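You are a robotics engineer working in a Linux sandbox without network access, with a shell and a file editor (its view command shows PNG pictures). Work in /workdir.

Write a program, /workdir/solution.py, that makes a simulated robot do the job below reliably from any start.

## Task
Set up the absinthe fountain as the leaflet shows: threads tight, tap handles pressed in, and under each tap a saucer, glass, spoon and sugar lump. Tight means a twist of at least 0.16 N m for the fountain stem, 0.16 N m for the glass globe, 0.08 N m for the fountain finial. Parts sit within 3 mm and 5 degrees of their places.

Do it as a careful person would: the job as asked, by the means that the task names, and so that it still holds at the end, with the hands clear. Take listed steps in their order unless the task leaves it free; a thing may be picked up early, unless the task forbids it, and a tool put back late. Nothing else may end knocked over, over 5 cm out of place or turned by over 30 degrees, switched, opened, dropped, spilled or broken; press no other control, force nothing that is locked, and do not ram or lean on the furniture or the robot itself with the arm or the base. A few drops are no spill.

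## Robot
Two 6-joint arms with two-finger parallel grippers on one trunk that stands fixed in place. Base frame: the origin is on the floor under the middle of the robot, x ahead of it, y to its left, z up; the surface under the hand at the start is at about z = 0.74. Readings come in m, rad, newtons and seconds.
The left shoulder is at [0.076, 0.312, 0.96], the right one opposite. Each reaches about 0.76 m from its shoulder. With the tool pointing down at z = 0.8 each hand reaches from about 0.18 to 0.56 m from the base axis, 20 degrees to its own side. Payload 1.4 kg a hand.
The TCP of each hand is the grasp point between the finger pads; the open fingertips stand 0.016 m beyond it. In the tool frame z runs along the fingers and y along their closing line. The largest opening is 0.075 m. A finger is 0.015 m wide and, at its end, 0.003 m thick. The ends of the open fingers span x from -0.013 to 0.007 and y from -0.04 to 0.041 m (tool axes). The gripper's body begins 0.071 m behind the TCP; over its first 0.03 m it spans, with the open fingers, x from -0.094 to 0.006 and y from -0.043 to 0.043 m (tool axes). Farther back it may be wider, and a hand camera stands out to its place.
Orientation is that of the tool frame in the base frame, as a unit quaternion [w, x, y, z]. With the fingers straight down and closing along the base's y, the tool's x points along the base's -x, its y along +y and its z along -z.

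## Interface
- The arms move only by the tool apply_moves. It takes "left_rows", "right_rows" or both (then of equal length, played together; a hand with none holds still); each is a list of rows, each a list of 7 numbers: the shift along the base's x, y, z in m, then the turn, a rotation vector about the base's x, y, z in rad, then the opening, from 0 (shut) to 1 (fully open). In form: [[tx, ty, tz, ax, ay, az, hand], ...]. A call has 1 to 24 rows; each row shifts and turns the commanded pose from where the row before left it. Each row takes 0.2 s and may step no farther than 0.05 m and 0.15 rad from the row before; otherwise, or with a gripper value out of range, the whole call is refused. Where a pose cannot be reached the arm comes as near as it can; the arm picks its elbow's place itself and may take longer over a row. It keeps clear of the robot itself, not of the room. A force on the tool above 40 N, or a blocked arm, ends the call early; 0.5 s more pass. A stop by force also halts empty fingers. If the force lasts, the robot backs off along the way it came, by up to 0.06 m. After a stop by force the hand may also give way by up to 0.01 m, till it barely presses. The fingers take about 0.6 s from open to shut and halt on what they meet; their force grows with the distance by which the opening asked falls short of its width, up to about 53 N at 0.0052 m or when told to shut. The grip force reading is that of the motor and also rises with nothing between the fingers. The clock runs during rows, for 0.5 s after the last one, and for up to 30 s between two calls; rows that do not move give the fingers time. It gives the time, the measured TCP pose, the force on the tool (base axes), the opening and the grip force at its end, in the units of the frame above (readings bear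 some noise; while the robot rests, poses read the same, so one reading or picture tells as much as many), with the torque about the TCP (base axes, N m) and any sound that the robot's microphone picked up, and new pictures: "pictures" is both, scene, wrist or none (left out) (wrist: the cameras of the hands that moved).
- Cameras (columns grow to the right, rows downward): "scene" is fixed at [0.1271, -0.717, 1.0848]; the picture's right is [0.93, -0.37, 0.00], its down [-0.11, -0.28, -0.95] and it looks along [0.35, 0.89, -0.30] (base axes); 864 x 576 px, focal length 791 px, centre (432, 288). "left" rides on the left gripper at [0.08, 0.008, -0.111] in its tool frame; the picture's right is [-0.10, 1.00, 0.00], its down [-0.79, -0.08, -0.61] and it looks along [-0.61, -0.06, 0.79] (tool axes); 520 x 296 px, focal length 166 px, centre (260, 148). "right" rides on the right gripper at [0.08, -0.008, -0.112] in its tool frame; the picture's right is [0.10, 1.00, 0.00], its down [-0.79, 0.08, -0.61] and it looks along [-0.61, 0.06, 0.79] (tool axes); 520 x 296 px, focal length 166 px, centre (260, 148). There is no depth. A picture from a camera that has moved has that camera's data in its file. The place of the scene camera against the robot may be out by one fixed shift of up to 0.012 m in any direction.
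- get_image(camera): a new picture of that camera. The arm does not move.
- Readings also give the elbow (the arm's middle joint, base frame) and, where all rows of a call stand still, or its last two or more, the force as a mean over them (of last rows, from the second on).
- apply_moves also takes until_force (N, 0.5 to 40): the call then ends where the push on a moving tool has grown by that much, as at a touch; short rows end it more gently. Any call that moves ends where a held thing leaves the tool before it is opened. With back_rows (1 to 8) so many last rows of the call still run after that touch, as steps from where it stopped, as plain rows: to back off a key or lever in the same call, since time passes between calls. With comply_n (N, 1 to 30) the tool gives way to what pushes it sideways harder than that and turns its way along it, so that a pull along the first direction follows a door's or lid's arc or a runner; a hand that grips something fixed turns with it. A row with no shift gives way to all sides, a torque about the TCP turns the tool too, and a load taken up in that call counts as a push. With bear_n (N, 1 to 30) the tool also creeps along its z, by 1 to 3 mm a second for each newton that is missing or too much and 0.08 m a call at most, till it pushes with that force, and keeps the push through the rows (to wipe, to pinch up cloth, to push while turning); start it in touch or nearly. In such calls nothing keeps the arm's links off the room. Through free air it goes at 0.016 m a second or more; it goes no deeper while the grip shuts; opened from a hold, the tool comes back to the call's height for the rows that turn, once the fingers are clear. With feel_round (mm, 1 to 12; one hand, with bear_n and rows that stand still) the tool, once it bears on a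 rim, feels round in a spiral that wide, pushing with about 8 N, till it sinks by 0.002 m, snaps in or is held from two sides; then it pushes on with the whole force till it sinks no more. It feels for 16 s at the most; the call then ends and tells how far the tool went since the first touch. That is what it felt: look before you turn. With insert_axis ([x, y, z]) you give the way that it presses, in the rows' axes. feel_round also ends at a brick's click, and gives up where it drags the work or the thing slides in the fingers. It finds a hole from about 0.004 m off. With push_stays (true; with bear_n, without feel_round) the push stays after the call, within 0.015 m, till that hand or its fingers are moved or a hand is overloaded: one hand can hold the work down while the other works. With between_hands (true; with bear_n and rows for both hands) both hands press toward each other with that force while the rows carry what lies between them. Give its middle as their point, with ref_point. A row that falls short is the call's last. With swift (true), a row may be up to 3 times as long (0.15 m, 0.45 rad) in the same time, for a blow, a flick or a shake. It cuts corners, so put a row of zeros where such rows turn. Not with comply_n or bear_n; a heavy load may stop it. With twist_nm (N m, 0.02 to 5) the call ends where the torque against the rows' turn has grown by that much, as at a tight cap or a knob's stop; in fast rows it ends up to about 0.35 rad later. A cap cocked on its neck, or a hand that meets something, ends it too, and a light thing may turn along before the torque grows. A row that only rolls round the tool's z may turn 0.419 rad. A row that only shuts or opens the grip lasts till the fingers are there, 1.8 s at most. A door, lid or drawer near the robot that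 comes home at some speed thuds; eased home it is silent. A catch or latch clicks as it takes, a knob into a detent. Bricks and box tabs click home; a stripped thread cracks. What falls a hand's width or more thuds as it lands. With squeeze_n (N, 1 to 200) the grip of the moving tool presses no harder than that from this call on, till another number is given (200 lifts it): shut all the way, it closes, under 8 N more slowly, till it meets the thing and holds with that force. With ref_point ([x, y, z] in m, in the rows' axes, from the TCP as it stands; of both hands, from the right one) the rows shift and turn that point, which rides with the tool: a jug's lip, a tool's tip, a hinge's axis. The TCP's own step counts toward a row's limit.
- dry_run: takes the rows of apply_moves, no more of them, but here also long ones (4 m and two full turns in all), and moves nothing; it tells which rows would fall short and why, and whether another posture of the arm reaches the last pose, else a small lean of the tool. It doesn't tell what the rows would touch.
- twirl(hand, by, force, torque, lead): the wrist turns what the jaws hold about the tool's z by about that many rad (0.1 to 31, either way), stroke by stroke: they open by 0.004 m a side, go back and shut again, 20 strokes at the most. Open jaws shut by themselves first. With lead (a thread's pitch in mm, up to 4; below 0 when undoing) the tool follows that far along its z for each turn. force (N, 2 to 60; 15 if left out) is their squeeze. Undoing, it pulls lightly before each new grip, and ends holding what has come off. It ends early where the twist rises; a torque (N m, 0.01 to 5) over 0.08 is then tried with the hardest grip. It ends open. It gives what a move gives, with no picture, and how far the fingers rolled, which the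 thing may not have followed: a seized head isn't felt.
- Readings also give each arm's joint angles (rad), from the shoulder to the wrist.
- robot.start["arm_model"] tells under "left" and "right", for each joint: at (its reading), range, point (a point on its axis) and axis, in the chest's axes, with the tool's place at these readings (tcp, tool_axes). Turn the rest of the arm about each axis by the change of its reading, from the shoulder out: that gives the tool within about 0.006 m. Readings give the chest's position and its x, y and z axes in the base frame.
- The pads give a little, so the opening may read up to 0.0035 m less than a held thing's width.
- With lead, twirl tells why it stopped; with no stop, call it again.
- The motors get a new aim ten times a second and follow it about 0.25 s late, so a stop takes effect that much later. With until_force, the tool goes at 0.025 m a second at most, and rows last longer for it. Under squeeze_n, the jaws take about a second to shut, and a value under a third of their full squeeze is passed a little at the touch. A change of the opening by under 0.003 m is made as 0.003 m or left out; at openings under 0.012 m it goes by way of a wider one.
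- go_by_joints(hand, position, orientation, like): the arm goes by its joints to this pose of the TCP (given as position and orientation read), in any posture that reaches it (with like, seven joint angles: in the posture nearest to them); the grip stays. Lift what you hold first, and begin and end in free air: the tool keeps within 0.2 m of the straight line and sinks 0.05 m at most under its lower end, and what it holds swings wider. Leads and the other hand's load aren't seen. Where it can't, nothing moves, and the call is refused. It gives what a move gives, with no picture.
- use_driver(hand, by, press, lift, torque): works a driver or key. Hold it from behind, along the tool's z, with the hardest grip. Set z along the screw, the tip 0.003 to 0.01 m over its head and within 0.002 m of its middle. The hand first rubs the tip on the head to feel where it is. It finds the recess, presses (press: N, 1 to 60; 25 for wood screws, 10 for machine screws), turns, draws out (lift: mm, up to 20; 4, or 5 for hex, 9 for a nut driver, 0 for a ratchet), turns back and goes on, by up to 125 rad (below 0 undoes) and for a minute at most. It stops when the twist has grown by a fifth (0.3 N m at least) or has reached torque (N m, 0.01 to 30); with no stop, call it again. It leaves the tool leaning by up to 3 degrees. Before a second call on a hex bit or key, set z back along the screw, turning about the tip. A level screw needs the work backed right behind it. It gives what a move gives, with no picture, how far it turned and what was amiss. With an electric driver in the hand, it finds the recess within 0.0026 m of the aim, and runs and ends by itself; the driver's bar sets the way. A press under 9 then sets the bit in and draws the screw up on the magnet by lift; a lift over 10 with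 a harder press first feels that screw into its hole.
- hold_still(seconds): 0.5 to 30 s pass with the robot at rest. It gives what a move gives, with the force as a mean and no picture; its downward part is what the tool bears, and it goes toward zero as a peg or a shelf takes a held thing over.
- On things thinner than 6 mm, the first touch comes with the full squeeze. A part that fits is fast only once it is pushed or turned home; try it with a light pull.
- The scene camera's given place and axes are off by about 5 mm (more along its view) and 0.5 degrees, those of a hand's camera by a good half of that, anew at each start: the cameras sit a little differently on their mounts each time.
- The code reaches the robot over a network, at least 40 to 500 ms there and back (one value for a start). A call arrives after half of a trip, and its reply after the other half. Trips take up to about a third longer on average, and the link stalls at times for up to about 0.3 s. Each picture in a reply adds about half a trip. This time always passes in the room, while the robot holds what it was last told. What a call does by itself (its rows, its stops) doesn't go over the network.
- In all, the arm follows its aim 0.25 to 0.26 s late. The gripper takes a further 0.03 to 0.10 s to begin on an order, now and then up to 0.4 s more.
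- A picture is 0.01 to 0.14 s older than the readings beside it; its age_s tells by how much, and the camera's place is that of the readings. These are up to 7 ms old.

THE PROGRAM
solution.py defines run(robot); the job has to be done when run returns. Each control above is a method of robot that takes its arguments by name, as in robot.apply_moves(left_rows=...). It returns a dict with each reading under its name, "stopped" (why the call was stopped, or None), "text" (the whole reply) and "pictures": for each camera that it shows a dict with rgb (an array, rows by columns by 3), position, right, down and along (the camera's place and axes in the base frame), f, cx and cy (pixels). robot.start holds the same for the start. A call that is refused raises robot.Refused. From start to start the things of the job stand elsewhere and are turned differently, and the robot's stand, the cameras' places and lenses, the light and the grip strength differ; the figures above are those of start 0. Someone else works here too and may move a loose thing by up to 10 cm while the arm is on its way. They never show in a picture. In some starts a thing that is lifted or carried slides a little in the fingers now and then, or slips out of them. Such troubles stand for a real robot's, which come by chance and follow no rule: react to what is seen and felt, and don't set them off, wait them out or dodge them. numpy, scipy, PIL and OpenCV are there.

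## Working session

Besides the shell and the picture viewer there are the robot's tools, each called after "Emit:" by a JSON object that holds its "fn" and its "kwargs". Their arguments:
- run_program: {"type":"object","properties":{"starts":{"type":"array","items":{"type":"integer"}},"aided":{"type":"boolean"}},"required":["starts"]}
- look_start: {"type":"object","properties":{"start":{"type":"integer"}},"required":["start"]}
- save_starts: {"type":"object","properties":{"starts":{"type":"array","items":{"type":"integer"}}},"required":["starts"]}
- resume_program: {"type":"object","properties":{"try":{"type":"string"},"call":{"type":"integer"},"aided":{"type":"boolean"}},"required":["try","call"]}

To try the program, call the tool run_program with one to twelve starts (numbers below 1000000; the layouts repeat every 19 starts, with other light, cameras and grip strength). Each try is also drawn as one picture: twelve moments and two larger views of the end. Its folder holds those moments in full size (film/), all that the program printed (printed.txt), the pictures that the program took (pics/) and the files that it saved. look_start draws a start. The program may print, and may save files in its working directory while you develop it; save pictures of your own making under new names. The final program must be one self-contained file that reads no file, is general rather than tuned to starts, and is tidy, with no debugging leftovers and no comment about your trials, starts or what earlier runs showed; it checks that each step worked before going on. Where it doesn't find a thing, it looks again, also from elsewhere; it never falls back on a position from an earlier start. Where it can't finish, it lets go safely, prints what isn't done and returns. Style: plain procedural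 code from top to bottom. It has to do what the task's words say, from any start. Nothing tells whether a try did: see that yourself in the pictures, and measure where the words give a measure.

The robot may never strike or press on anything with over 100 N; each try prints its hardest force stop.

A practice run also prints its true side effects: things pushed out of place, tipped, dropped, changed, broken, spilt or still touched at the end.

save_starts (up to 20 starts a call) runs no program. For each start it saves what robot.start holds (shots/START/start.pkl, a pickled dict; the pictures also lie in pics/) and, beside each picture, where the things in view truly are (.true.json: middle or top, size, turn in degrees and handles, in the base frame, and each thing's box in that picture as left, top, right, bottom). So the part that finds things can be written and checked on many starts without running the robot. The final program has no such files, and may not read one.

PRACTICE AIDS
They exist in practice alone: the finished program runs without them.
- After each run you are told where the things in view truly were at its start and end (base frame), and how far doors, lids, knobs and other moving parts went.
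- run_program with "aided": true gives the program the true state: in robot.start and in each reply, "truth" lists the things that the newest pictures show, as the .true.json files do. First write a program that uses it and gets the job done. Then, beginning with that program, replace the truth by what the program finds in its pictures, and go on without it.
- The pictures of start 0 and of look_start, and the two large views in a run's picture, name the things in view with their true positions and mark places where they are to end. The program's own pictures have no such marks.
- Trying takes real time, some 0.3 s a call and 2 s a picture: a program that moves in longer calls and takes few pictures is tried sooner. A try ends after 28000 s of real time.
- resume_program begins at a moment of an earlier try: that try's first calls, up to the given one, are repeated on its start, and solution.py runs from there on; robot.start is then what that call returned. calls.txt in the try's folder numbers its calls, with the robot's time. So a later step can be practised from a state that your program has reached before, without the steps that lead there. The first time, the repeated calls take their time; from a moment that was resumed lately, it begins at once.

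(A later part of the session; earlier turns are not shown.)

View /workdir/t/a.png

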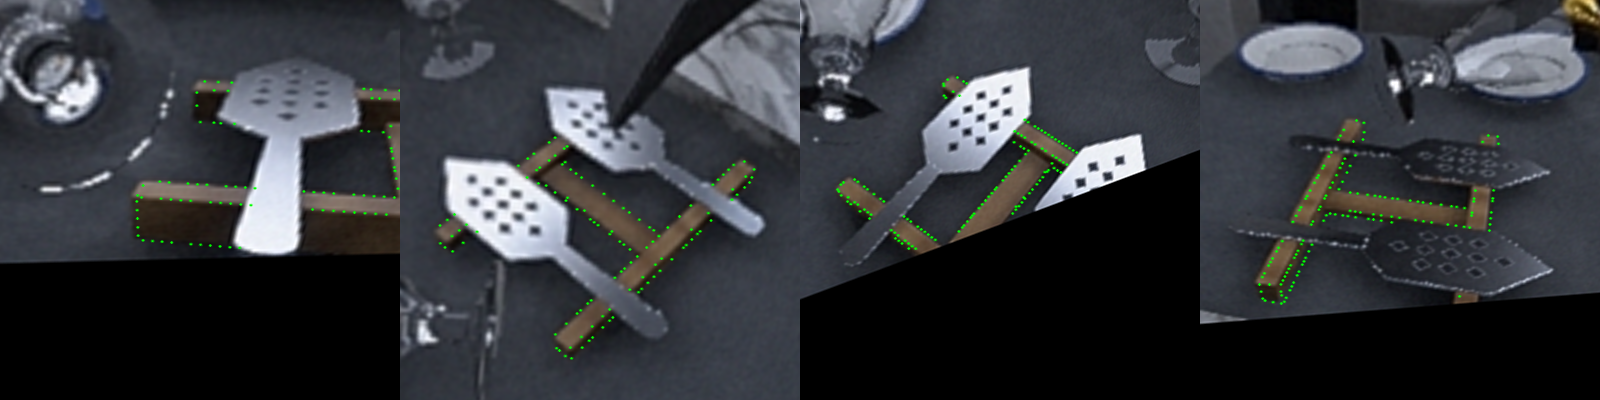

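Emit:
{"fn": "run_program", "kwargs": {"starts": [65,67,70,71,72,73,74,75,76,77,78,79]}}

```text
start 65: the program ran to its end; ended at 4421 s after 2313 calls; force stops 0; side effects: none; picture: runs/049_start65/film.png
truly, at the start (base frame, m): marble plinth middle [0.433, 0.307, 0.756], turned -93.0 degrees; tap bar middle [0.317, 0.251, 0.777], turned -91.0 degrees; rubber washer middle [0.308, 0.455, 0.757], turned -95.0 degrees; ice guard middle [0.601, -0.223, 0.796], turned -130.0 degrees; fountain lid middle [0.418, -0.005, 0.758], turned -23.0 degrees; bistro saucer middle [0.339, 0.783, 0.75], turned -159.0 degrees; absinthe glass middle [0.586, 0.697, 0.802], turned -91.0 degrees; absinthe spoon middle [0.439, 0.642, 0.753], turned -178.0 degrees; sugar lump middle [0.389, -0.139, 0.752], turned -77.0 degrees; bistro saucer middle [0.479, 0.772, 0.75], turned -89.0 degrees; absinthe glass middle [0.617, 0.788, 0.802], turned -1.0 degrees; absinthe spoon middle [0.441, 0.562, 0.753], turned -178.0 degrees; sugar lump middle [0.405, -0.169, 0.752], turned -47.0 degrees; fountain stem middle [0.654, 0.538, 0.76], turned -114.0 degrees; glass globe middle [0.633, -0.005, 0.81], turned -93.0 degrees; fountain finial middle [0.529, -0.046, 0.751], turned -145.0 degrees
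truly, at the end (base frame, m): marble plinth middle [0.432, 0.306, 0.756], turned -93.0 degrees; tap bar middle [0.432, 0.306, 0.975], turned -94.0 degrees; fountain lid middle [0.432, 0.306, 1.142], turned -37.0 degrees; bistro saucer middle [0.424, 0.189, 0.765], turned 108.0 degrees; absinthe glass middle [0.426, 0.189, 0.822], turned -135.0 degrees; absinthe spoon middle [0.408, 0.426, 0.886], turned 177.0 degrees; sugar lump middle [0.44, 0.425, 0.895], turned 177.0 degrees; bistro saucer middle [0.438, 0.423, 0.765], turned -146.0 degrees; absinthe glass middle [0.438, 0.424, 0.822], turned -44.0 degrees; absinthe spoon middle [0.395, 0.189, 0.886], turned 176.0 degrees; sugar lump middle [0.426, 0.187, 0.895], turned -2.0 degrees; fountain stem middle [0.432, 0.306, 0.88], turned 65.0 degrees; glass globe middle [0.432, 0.306, 1.061], turned -51.0 degrees; fountain finial middle [0.432, 0.306, 1.168], turned -179.0 degrees; tap handle middle [0.439, 0.392, 0.996], turned 87.0 degrees; tap handle middle [0.426, 0.22, 0.996], turned -95.0 degrees
The fountain is set up.

start 67: the program ran to its end; ended at 4212 s after 2586 calls; force stops 0; side effects: none; picture: runs/049_start67/film.png
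truly, at the start (base frame, m): marble plinth middle [0.444, 0.271, 0.756], turned -93.0 degrees; tap bar middle [0.304, 0.215, 0.777], turned -81.0 degrees; rubber washer middle [0.306, 0.407, 0.757], turned -93.0 degrees; ice guard middle [0.579, -0.04, 0.796], turned -151.0 degrees; fountain lid middle [0.531, -0.264, 0.758], turned 89.0 degrees; bistro saucer middle [0.289, 0.728, 0.75], turned -149.0 degrees; absinthe glass middle [0.618, 0.584, 0.802], turned -95.0 degrees; absinthe spoon middle [0.437, 0.597, 0.753], turned 178.0 degrees; sugar lump middle [0.335, -0.271, 0.752], turned -132.0 degrees; bistro saucer middle [0.46, 0.71, 0.75], turned -80.0 degrees; absinthe glass middle [0.638, 0.707, 0.802], turned 4.0 degrees; absinthe spoon middle [0.434, 0.517, 0.753], turned 178.0 degrees; sugar lump middle [0.32, -0.301, 0.752], turned -102.0 degrees; fountain stem middle [0.632, 0.477, 0.76], turned -124.0 degrees; glass globe middle [0.674, -0.231, 0.797], turned -157.0 degrees; fountain finial middle [0.467, -0.06, 0.751], turned -74.0 degrees
truly, at the end (base frame, m): marble plinth middle [0.444, 0.271, 0.756], turned -93.0 degrees; tap bar middle [0.443, 0.271, 0.975], turned -94.0 degrees; fountain lid middle [0.443, 0.271, 1.142], turned -22.0 degrees; bistro saucer middle [0.449, 0.39, 0.765], turned 118.0 degrees; absinthe glass middle [0.437, 0.152, 0.822], turned -158.0 degrees; absinthe spoon middle [0.416, 0.391, 0.886], turned 177.0 degrees; sugar lump middle [0.449, 0.389, 0.895], turned -4.0 degrees; bistro saucer middle [0.437, 0.152, 0.765], turned -174.0 degrees; absinthe glass middle [0.448, 0.39, 0.822], turned -25.0 degrees; absinthe spoon middle [0.406, 0.155, 0.886], turned 177.0 degrees; sugar lump middle [0.437, 0.154,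 0.895], turned -93.0 degrees; fountain stem middle [0.444, 0.271, 0.88], turned -104.0 degrees; glass globe middle [0.444, 0.271, 1.061], turned -88.0 degrees; tap handle middle [0.438, 0.185, 0.996], turned 87.0 degrees; tap handle middle [0.449, 0.357, 0.996], turned 87.0 degrees; service coupe middle [0.35, -0.55, 0.799], turned -90.0 degrees
The fountain is set up.

start 70: the program ran to its end; ended at 2345 s after 1310 calls; force stops 0; side effects: none; picture: runs/049_start70/film.png
truly, at the start (base frame, m): marble plinth middle [0.388, 0.259, 0.756], turned -88.0 degrees; tap bar middle [0.262, 0.285, 0.777], turned -97.0 degrees; rubber washer middle [0.281, 0.514, 0.757], turned -80.0 degrees; ice guard middle [0.575, -0.282, 0.796], turned -77.0 degrees; fountain lid middle [0.349, 0.025, 0.758], turned 175.0 degrees; bistro saucer middle [0.298, 0.745, 0.75], turned -8.0 degrees; absinthe glass middle [0.566, 0.553, 0.802], turned -144.0 degrees; absinthe spoon middle [0.406, 0.583, 0.753], turned 178.0 degrees; sugar lump middle [0.275, -0.237, 0.752], turned -103.0 degrees; bistro saucer middle [0.445, 0.726, 0.75], turned -82.0 degrees; absinthe glass middle [0.575, 0.779, 0.802], turned 95.0 degrees; absinthe spoon middle [0.403, 0.504, 0.753], turned 178.0 degrees; sugar lump middle [0.276, -0.271, 0.752], turned -73.0 degrees; fountain stem middle [0.559, 0.695, 0.759], turned 27.0 degrees; glass globe middle [0.502, -0.112, 0.797], turned 62.0 degrees; fountain finial middle [0.413, -0.25, 0.751], turned 154.0 degrees
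truly, at the end (base frame, m): marble plinth middle [0.388, 0.259, 0.756], turned -89.0 degrees; tap bar middle [0.387, 0.259, 0.975], turned -87.0 degrees; ice guard middle [0.575, -0.282, 0.796], turned -77.0 degrees; fountain lid middle [0.349, 0.025, 0.758], turned 175.0 degrees; bistro saucer middle [0.274, 0.764, 0.75], turned -9.0 degrees; absinthe glass middle [0.566, 0.553, 0.802], turned -144.0 degrees; absinthe spoon middle [0.406, 0.583, 0.753], turned 178.0 degrees; sugar lump middle [0.275, -0.237, 0.752], turned -103.0 degrees; bistro saucer middle [0.445, 0.726, 0.75], turned -82.0 degrees; absinthe glass middle [0.575, 0.779, 0.802], turned 95.0 degrees; absinthe spoon middle [0.403, 0.504, 0.753], turned 178.0 degrees; sugar lump middle [0.276, -0.271, 0.752], turned -73.0 degrees; fountain stem middle [0.388, 0.259, 0.88], turned -178.0 degrees; glass globe middle [0.388, 0.259, 1.061], turned 141.0 degrees; fountain finial middle [0.413, -0.25, 0.751], turned 154.0 degrees; tap handle middle [0.459, 0.797, 0.748], turned 88.0 degrees
Stopped: the handle 2 cannot be gripped.
Not done: handle 2, guard, finial, lid, saucer 1, saucer 2, glass 1, glass 2, spoon 1, spoon 2, sugar 1, sugar 2.

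start 71: the program ran to its end; ended at 4207 s after 2406 calls; force stops 0; side effects: none; picture: runs/049_start71/film.png
truly, at the start (base frame, m): marble plinth middle [0.389, 0.193, 0.756], turned -88.0 degrees; tap bar middle [0.268, 0.233, 0.777], turned -82.0 degrees; rubber washer middle [0.26, 0.42, 0.757], turned -92.0 degrees; ice guard middle [0.458, -0.213, 0.796], turned 141.0 degrees; fountain lid middle [0.39, -0.053, 0.758], turned -151.0 degrees; bistro saucer middle [0.324, 0.696, 0.75], turned -27.0 degrees; absinthe glass middle [0.57, 0.556, 0.802], turned -121.0 degrees; absinthe spoon middle [0.383, 0.534, 0.753], turned -176.0 degrees; sugar lump middle [0.367, -0.321, 0.752], turned -81.0 degrees; bistro saucer middle [0.483, 0.679, 0.75], turned -168.0 degrees; absinthe glass middle [0.612, 0.705, 0.802], turned -55.0 degrees; absinthe spoon middle [0.388, 0.454, 0.753], turned -176.0 degrees; sugar lump middle [0.381, -0.352, 0.752], turned -51.0 degrees; fountain stem middle [0.592, 0.435, 0.76], turned -130.0 degrees; glass globe middle [0.615, -0.187, 0.797], turned 145.0 degrees; fountain finial middle [0.379, -0.258, 0.751], turned 3.0 degrees
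truly, at the end (base frame, m): marble plinth middle [0.39, 0.193, 0.756], turned -88.0 degrees; tap bar middle [0.39, 0.193, 0.975], turned -87.0 degrees; fountain lid middle [0.39, 0.193, 1.142], turned 85.0 degrees; bistro saucer middle [0.386, 0.312, 0.765], turned 164.0 degrees; absinthe glass middle [0.394, 0.074, 0.822], turned -38.0 degrees; absinthe spoon middle [0.362, 0.073, 0.886], turned -178.0 degrees; sugar lump middle [0.386, 0.31, 0.895], turned 3.0 degrees; bistro saucer middle [0.394, 0.075, 0.765], turned 135.0 degrees; absinthe glass middle [0.385, 0.31, 0.822], turned -128.0 degrees; absinthe spoon middle [0.355, 0.308, 0.886], turned -177.0 degrees; sugar lump middle [0.394, 0.076, 0.895], turned 93.0 degrees; fountain stem middle [0.39, 0.193, 0.88], turned 38.0 degrees; glass globe middle [0.39, 0.193, 1.061], turned -167.0 degrees; fountain finial middle [0.39, 0.193, 1.168], turned 3.0 degrees; tap handle middle [0.386, 0.279, 0.996], turned 93.0 degrees; tap handle middle [0.395, 0.107, 0.996], turned 95.0 degrees
The fountain is set up.

start 72: the program ran to its end; ended at 6682 s after 3238 calls; force stops 0; side effects: none; picture: runs/049_start72/film.png
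truly, at the start (base frame, m): marble plinth middle [0.437, 0.319, 0.756], turned -94.0 degrees; tap bar middle [0.299, 0.215, 0.777], turned -92.0 degrees; rubber washer middle [0.303, 0.428, 0.757], turned -66.0 degrees; ice guard middle [0.636, -0.226, 0.796], turned -113.0 degrees; fountain lid middle [0.489, -0.096, 0.758], turned 95.0 degrees; bistro saucer middle [0.363, 0.786, 0.75], turned -97.0 degrees; absinthe glass middle [0.639, 0.63, 0.802], turned -154.0 degrees; absinthe spoon middle [0.422, 0.649, 0.753], turned -167.0 degrees; sugar lump middle [0.329, -0.117, 0.752], turned -116.0 degrees; bistro saucer middle [0.485, 0.77, 0.75], turned -90.0 degrees; absinthe glass middle [0.592, 0.776, 0.802], turned -81.0 degrees; absinthe spoon middle [0.441, 0.571, 0.753], turned -167.0 degrees; sugar lump middle [0.322, -0.15, 0.752], turned -86.0 degrees; fountain stem middle [0.667, 0.533, 0.86], turned -90.0 degrees; glass globe middle [0.666, -0.097, 0.797], turned -141.0 degrees; fountain finial middle [0.437, 0.026, 0.751], turned 75.0 degrees
truly, at the end (base frame, m): marble plinth middle [0.437, 0.319, 0.756], turned -94.0 degrees; tap bar middle [0.438, 0.319, 0.975], turned -96.0 degrees; rubber washer middle [0.438, 0.319, 0.99], turned -81.0 degrees; bistro saucer middle [0.429, 0.201, 0.765], turned -164.0 degrees; absinthe glass middle [0.443, 0.438, 0.822], turned -159.0 degrees; absinthe spoon middle [0.41, 0.439, 0.886], turned 177.0 degrees; sugar lump middle [0.443, 0.437, 0.895], turned -93.0 degrees; bistro saucer middle [0.443, 0.436, 0.765], turned -148.0 degrees; absinthe glass middle [0.428, 0.202, 0.822], turned -109.0 degrees; absinthe spoon middle [0.396, 0.205, 0.886], turned 176.0 degrees; sugar lump middle [0.428, 0.202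, 0.895], turned -95.0 degrees; fountain stem middle [0.437, 0.319, 0.88], turned -108.0 degrees; glass globe middle [0.437, 0.319, 1.061], turned -153.0 degrees; tap handle middle [0.429, 0.233, 0.996], turned 85.0 degrees; tap handle middle [0.447, 0.404, 0.996], turned 86.0 degrees; service coupe middle [0.35, -0.5, 0.799], turned -90.0 degrees
Not done: handle 2.

start 73: the program ran to its end; ended at 3201 s after 1983 calls; force stops 0; side effects: none; picture: runs/049_start73/film.png
truly, at the start (base frame, m): marble plinth middle [0.493, 0.252, 0.756], turned -92.0 degrees; tap bar middle [0.344, 0.215, 0.777], turned -87.0 degrees; rubber washer middle [0.361, 0.429, 0.757], turned -119.0 degrees; ice guard middle [0.576, -0.24, 0.796], turned 158.0 degrees; fountain lid middle [0.49, -0.088, 0.758], turned 104.0 degrees; bistro saucer middle [0.381, 0.714, 0.75], turned 165.0 degrees; absinthe glass middle [0.666, 0.583, 0.802], turned 88.0 degrees; absinthe spoon middle [0.508, 0.591, 0.753], turned -168.0 degrees; sugar lump middle [0.368, -0.178, 0.752], turned -105.0 degrees; bistro saucer middle [0.534, 0.732, 0.75], turned -82.0 degrees; absinthe glass middle [0.671, 0.7, 0.802], turned 38.0 degrees; absinthe spoon middle [0.526, 0.513, 0.753], turned -168.0 degrees; sugar lump middle [0.368, -0.212, 0.752], turned -75.0 degrees; fountain stem middle [0.663, 0.488, 0.86], turned -76.0 degrees; glass globe middle [0.649, -0.074, 0.797], turned -22.0 degrees; tap handle middle [0.345, 0.043, 0.748], turned 168.0 degrees
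truly, at the end (base frame, m): marble plinth middle [0.494, 0.252, 0.756], turned -92.0 degrees; tap bar middle [0.493, 0.252, 0.975], turned -92.0 degrees; fountain lid middle [0.493, 0.252, 1.142], turned 107.0 degrees; bistro saucer middle [0.489, 0.133, 0.765], turned 88.0 degrees; absinthe glass middle [0.497, 0.373, 0.822], turned 79.0 degrees; absinthe spoon middle [0.465, 0.374, 0.886], turned 178.0 degrees; sugar lump middle [0.497, 0.371, 0.895], turned -3.0 degrees; bistro saucer middle [0.498, 0.372, 0.765], turned -146.0 degrees; absinthe glass middle [0.49, 0.133, 0.822], turned -2.0 degrees; absinthe spoon middle [0.457, 0.136, 0.886], turned 178.0 degrees; sugar lump middle [0.488, 0.135, 0.895], turned -2.0 degrees; fountain stem middle [0.494, 0.252, 0.88], turned -93.0 degrees; glass globe middle [0.494, 0.252, 1.061], turned 12.0 degrees; fountain finial middle [0.493, 0.252, 1.168], turned 123.0 degrees; tap handle middle [0.491, 0.166, 0.996], turned 88.0 degrees; tap handle middle [0.495, 0.338, 0.996], turned 88.0 degrees
The fountain is set up.

start 74: the program ran to its end; ended at 3998 s after 2258 calls; force stops 0; side effects: none; picture: runs/049_start74/film.png
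truly, at the start (base frame, m): marble plinth middle [0.445, 0.243, 0.756], turned -94.0 degrees; tap bar middle [0.312, 0.284, 0.777], turned -90.0 degrees; rubber washer middle [0.324, 0.477, 0.757], turned -92.0 degrees; ice guard middle [0.535, -0.251, 0.796], turned 71.0 degrees; fountain lid middle [0.457, -0.018, 0.758], turned -170.0 degrees; bistro saucer middle [0.301, 0.714, 0.75], turned -42.0 degrees; absinthe glass middle [0.603, 0.619, 0.802], turned -107.0 degrees; absinthe spoon middle [0.455, 0.587, 0.753], turned -177.0 degrees; sugar lump middle [0.337, -0.202, 0.752], turned -98.0 degrees; bistro saucer middle [0.471, 0.722, 0.75], turned 149.0 degrees; absinthe glass middle [0.626, 0.729, 0.802], turned 159.0 degrees; absinthe spoon middle [0.459, 0.507, 0.753], turned -177.0 degrees; sugar lump middle [0.341, -0.236, 0.752], turned -68.0 degrees; fountain stem middle [0.683, 0.51, 0.86], turned -147.0 degrees; glass globe middle [0.647, -0.13, 0.797], turned 179.0 degrees; fountain finial middle [0.491, -0.116, 0.751], turned 14.0 degrees
truly, at the end (base frame, m): marble plinth middle [0.445, 0.242, 0.756], turned -94.0 degrees; tap bar middle [0.444, 0.242, 0.975], turned -94.0 degrees; rubber washer middle [0.444, 0.242, 0.99], turned -126.0 degrees; fountain lid middle [0.444, 0.242, 1.142], turned -177.0 degrees; bistro saucer middle [0.454, 0.36, 0.765], turned 176.0 degrees; absinthe glass middle [0.433, 0.125, 0.822], turned -142.0 degrees; absinthe spoon middle [0.419, 0.363, 0.886], turned 176.0 degrees; sugar lump middle [0.451, 0.36, 0.895], turned -4.0 degrees; bistro saucer middle [0.434, 0.124, 0.765], turned 110.0 degrees; absinthe glass middle [0.452, 0.361, 0.822], turned 99.0 degrees; absinthe spoon middle [0.4, 0.126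, 0.886], turned 176.0 degrees; sugar lump middle [0.434, 0.124, 0.895], turned -4.0 degrees; fountain stem middle [0.445, 0.242, 0.88], turned -152.0 degrees; glass globe middle [0.445, 0.242, 1.061], turned -120.0 degrees; fountain finial middle [0.444, 0.242, 1.168], turned -81.0 degrees; tap handle middle [0.449, 0.328, 0.996], turned 87.0 degrees
The fountain is set up.

start 75: the program ran to its end; ended at 4353 s after 2273 calls; force stops 2, the hardest at 46 N; side effects: none; picture: runs/049_start75/film.png
truly, at the start (base frame, m): marble plinth middle [0.393, 0.266, 0.756], turned -84.0 degrees; tap bar middle [0.262, 0.212, 0.777], turned -92.0 degrees; rubber washer middle [0.25, 0.408, 0.757], turned -97.0 degrees; ice guard middle [0.437, -0.261, 0.796], turned -172.0 degrees; fountain lid middle [0.36, -0.027, 0.758], turned 148.0 degrees; bistro saucer middle [0.28, 0.75, 0.75], turned -30.0 degrees; absinthe glass middle [0.542, 0.624, 0.802], turned -84.0 degrees; absinthe spoon middle [0.388, 0.611, 0.753], turned -177.0 degrees; sugar lump middle [0.326, -0.159, 0.752], turned -96.0 degrees; bistro saucer middle [0.432, 0.744, 0.75], turned -93.0 degrees; absinthe glass middle [0.579, 0.72, 0.802], turned 100.0 degrees; absinthe spoon middle [0.392, 0.531, 0.753], turned -177.0 degrees; sugar lump middle [0.331, -0.193, 0.752], turned -66.0 degrees; fountain stem middle [0.602, 0.51, 0.86], turned 175.0 degrees; glass globe middle [0.621, -0.075, 0.797], turned -80.0 degrees; fountain finial middle [0.481, -0.102, 0.751], turned -75.0 degrees
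truly, at the end (base frame, m): marble plinth middle [0.393, 0.266, 0.756], turned -85.0 degrees; tap bar middle [0.392, 0.266, 0.975], turned -85.0 degrees; fountain lid middle [0.392, 0.266, 1.142], turned 130.0 degrees; bistro saucer middle [0.381, 0.384, 0.765], turned -168.0 degrees; absinthe glass middle [0.597, 0.656, 0.802], turned -95.0 degrees; absinthe spoon middle [0.381, 0.624, 0.753], turned -161.0 degrees; bistro saucer middle [0.404, 0.149, 0.765], turned -107.0 degrees; absinthe glass middle [0.579, 0.723, 0.803], turned 102.0 degrees; absinthe spoon middle [0.367, 0.538, 0.753], turned -151.0 degrees; fountain stem middle [0.393, 0.266, 0.88], turned 145.0 degrees; glass globe middle [0.393, 0.266, 1.061], turned 22.0 degrees; fountain finial middle [0.392, 0.266, 1.168], turned -156.0 degrees; tap handle middle [0.385, 0.351, 0.996], turned 96.0 degrees; tap handle middle [0.4, 0.18, 0.996], turned 95.0 degrees; service coupe middle [0.3, -0.55, 0.799], turned -90.0 degrees; lemon service bottle middle [0.425, -0.55, 0.825], turned -110.0 degrees
Stopped: the glass 1 cannot be found.
Not done: glass 1, glass 2, spoon 1, spoon 2, sugar 1, sugar 2.

start 76: the program ran to its end; ended at 3203 s after 1996 calls; force stops 0; side effects: none; picture: runs/049_start76/film.png
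truly, at the start (base frame, m): marble plinth middle [0.481, 0.239, 0.756], turned -88.0 degrees; tap bar middle [0.37, 0.23, 0.777], turned -90.0 degrees; rubber washer middle [0.358, 0.446, 0.757], turned -112.0 degrees; ice guard middle [0.486, -0.133, 0.796], turned -138.0 degrees; fountain lid middle [0.501, -0.024, 0.758], turned -90.0 degrees; bistro saucer middle [0.39, 0.774, 0.75], turned 50.0 degrees; absinthe glass middle [0.652, 0.642, 0.802], turned 125.0 degrees; absinthe spoon middle [0.481, 0.603, 0.753], turned -168.0 degrees; sugar lump middle [0.381, -0.181, 0.752], turned -136.0 degrees; bistro saucer middle [0.534, 0.718, 0.75], turned -86.0 degrees; absinthe glass middle [0.668, 0.755, 0.802], turned 88.0 degrees; absinthe spoon middle [0.498, 0.525, 0.753], turned -168.0 degrees; sugar lump middle [0.363, -0.21, 0.752], turned -106.0 degrees; fountain stem middle [0.629, 0.508, 0.759], turned 24.0 degrees; glass globe middle [0.631, -0.15, 0.797], turned 84.0 degrees; fountain finial middle [0.313, 0.112, 0.751], turned 42.0 degrees
truly, at the end (base frame, m): marble plinth middle [0.481, 0.238, 0.756], turned -88.0 degrees; tap bar middle [0.481, 0.238, 0.975], turned -87.0 degrees; rubber washer middle [0.481, 0.238, 0.99], turned -153.0 degrees; fountain lid middle [0.48, 0.238, 1.142], turned -105.0 degrees; bistro saucer middle [0.475, 0.357, 0.765], turned -29.0 degrees; absinthe glass middle [0.485, 0.121, 0.822], turned 27.0 degrees; absinthe spoon middle [0.455, 0.121, 0.886], turned -178.0 degrees; sugar lump middle [0.476, 0.355, 0.895], turned -87.0 degrees; bistro saucer middle [0.483, 0.121, 0.765], turned -155.0 degrees; absinthe glass middle [0.476, 0.356, 0.822], turned 19.0 degrees; absinthe spoon middle [0.444, 0.355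, 0.886], turned -178.0 degrees; sugar lump middle [0.485, 0.121, 0.895], turned -88.0 degrees; fountain stem middle [0.481, 0.238, 0.88], turned -91.0 degrees; glass globe middle [0.481, 0.238, 1.061], turned 82.0 degrees; fountain finial middle [0.48, 0.238, 1.168], turned 150.0 degrees; tap handle middle [0.477, 0.324, 0.996], turned 93.0 degrees
The fountain is set up.

start 77: the program ran to its end; ended at 3331 s after 1894 calls; force stops 0; side effects: none; picture: runs/049_start77/film.png
truly, at the start (base frame, m): marble plinth middle [0.492, 0.233, 0.756], turned -90.0 degrees; tap bar middle [0.341, 0.214, 0.777], turned -90.0 degrees; rubber washer middle [0.346, 0.426, 0.757], turned -81.0 degrees; ice guard middle [0.595, -0.063, 0.796], turned 95.0 degrees; fountain lid middle [0.482, -0.031, 0.758], turned -32.0 degrees; bistro saucer middle [0.348, 0.733, 0.75], turned 97.0 degrees; absinthe glass middle [0.642, 0.68, 0.802], turned 104.0 degrees; absinthe spoon middle [0.471, 0.603, 0.753], turned 177.0 degrees; sugar lump middle [0.459, -0.26, 0.752], turned -135.0 degrees; bistro saucer middle [0.499, 0.732, 0.75], turned 138.0 degrees; absinthe glass middle [0.655, 0.778, 0.802], turned -13.0 degrees; absinthe spoon middle [0.468, 0.523, 0.753], turned 177.0 degrees; sugar lump middle [0.442, -0.29, 0.752], turned -105.0 degrees; fountain stem middle [0.649, 0.481, 0.76], turned -57.0 degrees; glass globe middle [0.7, -0.074, 0.81], turned -86.0 degrees; fountain finial middle [0.419, -0.176, 0.751], turned -164.0 degrees
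truly, at the end (base frame, m): marble plinth middle [0.492, 0.234, 0.756], turned -90.0 degrees; tap bar middle [0.492, 0.234, 0.975], turned -91.0 degrees; rubber washer middle [0.492, 0.234, 0.99], turned -121.0 degrees; fountain lid middle [0.491, 0.234, 1.142], turned -38.0 degrees; bistro saucer middle [0.491, 0.115, 0.765], turned 26.0 degrees; absinthe glass middle [0.491, 0.116, 0.822], turned 78.0 degrees; absinthe spoon middle [0.46, 0.35, 0.886], turned 180.0 degrees; sugar lump middle [0.492, 0.35, 0.895], turned -92.0 degrees; bistro saucer middle [0.491, 0.351, 0.765], turned 98.0 degrees; absinthe glass middle [0.49, 0.351, 0.822], turned -24.0 degrees; absinthe spoon middle [0.459, 0.116, 0.886], turned -180.0 degrees; sugar lump middle [0.491, 0.116, 0.895], turned 0.0 degrees; fountain stem middle [0.492, 0.234, 0.88], turned 155.0 degrees; glass globe middle [0.492, 0.234, 1.061], turned -71.0 degrees; fountain finial middle [0.491, 0.234, 1.168], turned -143.0 degrees; tap handle middle [0.491, 0.148, 0.996], turned 91.0 degrees
The fountain is set up.

start 78: the program ran to its end; ended at 2335 s after 1217 calls; force stops 0; side effects: none; picture: runs/049_start78/film.png
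truly, at the start (base frame, m): marble plinth middle [0.384, 0.313, 0.756], turned 89.0 degrees; tap bar middle [0.265, 0.303, 0.777], turned -96.0 degrees; rubber washer middle [0.27, 0.568, 0.757], turned -106.0 degrees; ice guard middle [0.469, -0.048, 0.796], turned -29.0 degrees; fountain lid middle [0.529, -0.15, 0.758], turned -60.0 degrees; bistro saucer middle [0.29, 0.831, 0.75], turned -85.0 degrees; absinthe glass middle [0.614, 0.667, 0.802], turned 5.0 degrees; absinthe spoon middle [0.405, 0.665, 0.753], turned -178.0 degrees; sugar lump middle [0.307, -0.164, 0.752], turned -109.0 degrees; bistro saucer middle [0.481, 0.818, 0.75], turned -101.0 degrees; absinthe glass middle [0.602, 0.807, 0.802], turned -65.0 degrees; absinthe spoon middle [0.408, 0.585, 0.753], turned -178.0 degrees; sugar lump middle [0.305, -0.198, 0.752], turned -79.0 degrees; fountain stem middle [0.571, 0.59, 0.76], turned -96.0 degrees; glass globe middle [0.636, 0.047, 0.797], turned -7.0 degrees; fountain finial middle [0.415, -0.141, 0.751], turned -52.0 degrees
truly, at the end (base frame, m): marble plinth middle [0.384, 0.313, 0.756], turned 89.0 degrees; tap bar middle [0.384, 0.312, 0.975], turned 89.0 degrees; ice guard middle [0.394, -0.091, 0.796], turned -39.0 degrees; fountain lid middle [0.529, -0.15, 0.758], turned -60.0 degrees; bistro saucer middle [0.29, 0.831, 0.75], turned -85.0 degrees; absinthe glass middle [0.614, 0.667, 0.802], turned 5.0 degrees; absinthe spoon middle [0.405, 0.665, 0.753], turned -178.0 degrees; sugar lump middle [0.307, -0.164, 0.752], turned -109.0 degrees; bistro saucer middle [0.481, 0.818, 0.75], turned -101.0 degrees; absinthe glass middle [0.602, 0.807, 0.802], turned -65.0 degrees; absinthe spoon middle [0.408, 0.585, 0.753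], turned -178.0 degrees; sugar lump middle [0.305, -0.198, 0.752], turned -79.0 degrees; fountain stem middle [0.384, 0.313, 0.88], turned 32.0 degrees; glass globe middle [0.384, 0.313, 1.061], turned 39.0 degrees; fountain finial middle [0.415, -0.141, 0.751], turned -52.0 degrees; tap handle middle [0.382, 0.226, 0.996], turned 88.0 degrees
Stopped: the handle 2 cannot be found.
Not done: handle 2, guard, finial, lid, saucer 1, saucer 2, glass 1, glass 2, spoon 1, spoon 2, sugar 1, sugar 2.

start 79: the program ran to its end; ended at 3894 s after 2216 calls; force stops 0; side effects: none; picture: runs/049_start79/film.png
truly, at the start (base frame, m): marble plinth middle [0.444, 0.275, 0.756], turned -93.0 degrees; tap bar middle [0.307, 0.257, 0.777], turned -102.0 degrees; rubber washer middle [0.306, 0.457, 0.757], turned -79.0 degrees; ice guard middle [0.455, -0.071, 0.796], turned 166.0 degrees; fountain lid middle [0.538, -0.276, 0.758], turned -125.0 degrees; bistro saucer middle [0.341, 0.729, 0.75], turned 118.0 degrees; absinthe glass middle [0.629, 0.566, 0.802], turned 93.0 degrees; absinthe spoon middle [0.494, 0.593, 0.753], turned 169.0 degrees; sugar lump middle [0.374, -0.245, 0.752], turned -130.0 degrees; bistro saucer middle [0.49, 0.728, 0.75], turned -174.0 degrees; absinthe glass middle [0.608, 0.681, 0.802], turned 0.0 degrees; absinthe spoon middle [0.479, 0.514, 0.753], turned 169.0 degrees; sugar lump middle [0.359, -0.276, 0.752], turned -100.0 degrees; fountain stem middle [0.685, 0.487, 0.86], turned -84.0 degrees; glass globe middle [0.624, -0.062, 0.81], turned -96.0 degrees; fountain finial middle [0.304, 0.069, 0.751], turned 120.0 degrees
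truly, at the end (base frame, m): marble plinth middle [0.436, 0.28, 0.756], turned -96.0 degrees; tap bar middle [0.436, 0.28, 0.975], turned -97.0 degrees; rubber washer middle [0.436, 0.28, 0.99], turned -115.0 degrees; fountain lid middle [0.436, 0.279, 1.142], turned -150.0 degrees; bistro saucer middle [0.422, 0.162, 0.765], turned 82.0 degrees; absinthe glass middle [0.449, 0.399, 0.822], turned 58.0 degrees; absinthe spoon middle [0.417, 0.402, 0.886], turned 175.0 degrees; sugar lump middle [0.45, 0.398, 0.895], turned -96.0 degrees; bistro saucer middle [0.448, 0.398, 0.765], turned 136.0 degrees; absinthe glass middle [0.421, 0.162, 0.822], turned -3.0 degrees; absinthe spoon middle [0.392, 0.167, 0.886], turned 175.0 degrees; sugar lump middle [0.424, 0.163, 0.895], turned -5.0 degrees; fountain stem middle [0.436, 0.28, 0.88], turned -90.0 degrees; glass globe middle [0.436, 0.28, 1.061], turned -67.0 degrees; fountain finial middle [0.436, 0.279, 1.168], turned 80.0 degrees; tap handle middle [0.425, 0.195, 0.996], turned 83.0 degrees
The fountain is set up.
```

```bash
cd /workdir; python3 t/sum.py 049
```

```text
049_start65 ste> <226 thud> {232 stem slipped out of fingers} f.81 ste {319 stem moved in fingers} T bar was glo <left> {984 globe slipped out of fingers} f.38 glo T <left> han1> <left> {1480 handle 1 slipped out of fingers} f.59 han1 {1551 handle 1 could not be reached} f.53 han1> han1 han2> han2 gua fin> fin T lid sau1 sau2 gla1 gla2 {3254 glass 2 sits off its place} gla2 {3379 glass 2 sits off its place} gla2 spo1 spo2 sug1 {3848 sugar 1 sits off its place} sug1 {3960 sugar 1 sits off its place} sug1 sug2 |4421 end cpu 333
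049_start67 gla1> ste> {260 stem could not be reached} f.60 ste> ste T bar was {843 washer could not be reached} f.97 was glo> glo {1037 globe moved in fingers} T han1 {1476 handle 1 did not snap in} han2> han2 gua {1802 guard sits off its place} gua fin T lid> lid <left> {2652 lid slipped out of fingers} f.72 lid sau1 sau2 gla1 gla2 {3241 glass 2 sits off its place} gla2 spo1 spo2 {3557 spoon 2 sits off its place} spo2 {3657 spoon 2 sits off its place} spo2 sug1> sug1 sug2> sug2 |4212 end cpu 434
049_start70 ste> ste T bar was {731 washer could not be reached} f.00 was glo T han1 {1393 handle 1 sits off its place} str> {1439 handle 1 sits off its place} han1 {1532 handle 1 sits off its place} str> han2> han2 {1704 handle 2 did not snap in}** aside han2> aside han2> {1913 saucer 1 has been moved} f.60 han2> han2 {2076 handle 2 did not snap in}** aside {2227 handle 2 is not where it was} f.50 {2255 handle 2 cannot be gripped} f.48 {2287 handle 2 cannot be gripped} f.55 {2338 handle 2 cannot be gripped} |2345 end cpu 196
049_start71 gla1> {176 glass 1 is not where it was} f.55 gla1> ste> ste T bar was glo> aside glo> aside {1028 globe moved in fingers} aside {1069 globe moved in fingers} aside {1120 globe is not where it was} f.32 glo {1172 guard has been moved} f.40 glo T <left> han1 gua> lid> {1838 saucer 1 has been moved} f.24 f.64 fin> han2> han2 {2112 handle 2 sits off its place} han2 gua fin> fin T lid sau1> {3008 saucer 1 is not where it was} f.42 sau1 {3100 saucer 1 moved in fingers} sau2 gla1 gla2 spo1 spo2 sug1 sug2> sug2 |4207 end cpu 560
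049_start72 ste T bar was {976 washer did not go in}** aside was glo T <left> han1> han1 han2> han2 gua> gua fin T lid {3327 lid did not go in} sau1 {3422 saucer 1 is not where it was} f.73 sau1 sau2 gla1 gla2 {3971 glass 2 sits off its place} gla2 {4024 glass 2 moved in fingers}* {4177 glass 2 sits off its place} gla2 {4302 glass 2 sits off its place} gla2 spo1 {4558 spoon 1 sits off its place} spo1 spo2 sug1 sug2 {5077 sugar 2 sits off its place} sug2 {5140 sugar 2 moved in fingers}* {5319 R:handle 1 sits off its place} {5516 R:spoon 2 sits off its place} str> {5596 handle 1 sits off its place} str> {5667 spoon 2 cannot be gripped} {5728 spoon 2 sits off its place} {5728 spoon 2 cannot be gripped} {6011 R:sugar 2 sits off its place} sug2 {6120 sugar 2 sits off its place} sug2 {6179 sugar 2 moved in fingers} {6284 sugar 2 sits off its place} sug2 {6468 R:handle 2 sits off its place} |6682 end cpu 478
049_start73 ste T bar was glo T han1 {1128 handle 1 sits off its place} str> han2> han2 gua fin> {1449 finial lies otherwise than was tho} fin> {1458 finial lies otherwise than was tho} fin T lid {2078 lid did not go in} sau1 sau2 gla1 gla2 spo1 spo2 sug1 sug2 |3201 end cpu 547
049_start74 ste T bar was glo T <left> han1 han2> han2 gua fin T lid sau1 sau2 gla1 gla2 spo1 <left> {2862 spoon 1 slipped out of fingers} f.49 spo1 <left> {2923 spoon 1 slipped out of fingers} f.37 spo1 {3067 spoon 1 sits off its place} spo1 {3176 spoon 1 sits off its place} spo1 spo2 sug1 sug2 {3670 sugar 2 sits off its place} sug2 |3998 end cpu 288
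049_start75 ste T bar was {715 spoon 1 has been moved} f.24 f.46 was glo T <left> han1> han1 {1447 handle 1 did not go in} han2> han2 {1696 handle 2 did not snap in}** aside han2 {1945 handle 2 did not snap in}** aside {2102 spoon 2 has been moved} f.22 f.44 han2 {2290 handle 2 did not go in} {2416 handle 2 did not snap in} aside han2 {2448 handle 2 is not where it was} f.54 han2> han2 gua fin T lid sau1 sau2 gla1 {3668 glass 1 is not where it was} f.25 f.25 f.25 f.25 f.31 gla1 <3992 force> {3999 glass 1 could not be reached} f.40 gla1 <4039 force> {4046 glass 1 could not be reached} f.20 f.24 f.25 f.25 |4352 end cpu 587
049_start76 ste> ste T bar was glo <850 blocked> T han1 han2> han2 gua lid> fin T lid sau1 sau2 gla1 gla2 spo1 spo2 sug1 sug2 |3203 end cpu 246
049_start77 ste> ste T bar was glo T han1 han2> han2 gua fin T lid sau1 sau2 gla1 gla2 spo1 spo2 sug1 sug2 |3331 end cpu 265
049_start78 ste> {190 stem could not be reached} f.71 ste> aside ste T bar was glo {883 globe moved in fingers} T <left> han1> han1 {1378 handle 1 sits off its place} str> han2> han2 <1486 thud> {1492 handle 2 slipped out of fingers} f.45 gua> {1610 handle 2 cannot be gripped} f.46 {1679 handle 2 cannot be gripped} f.48 {1769 handle 2 cannot be gripped} f.44 {1858 handle 2 cannot be gripped} f.44 {2075 handle 2 cannot be gripped} f.09 f.10 |2335 end cpu 404
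049_start79 ste T bar was glo T han1> han1 {1258 plinth is not where it was} f.71 aside han1 han2> han2 gua fin T lid> lid sau1 sau2 gla1 {2782 glass 1 sits off its place} gla1 {2916 glass 1 sits off its place} gla1 gla2 spo1 spo2 sug1 sug2> sug2 |3894 end cpu 318
```

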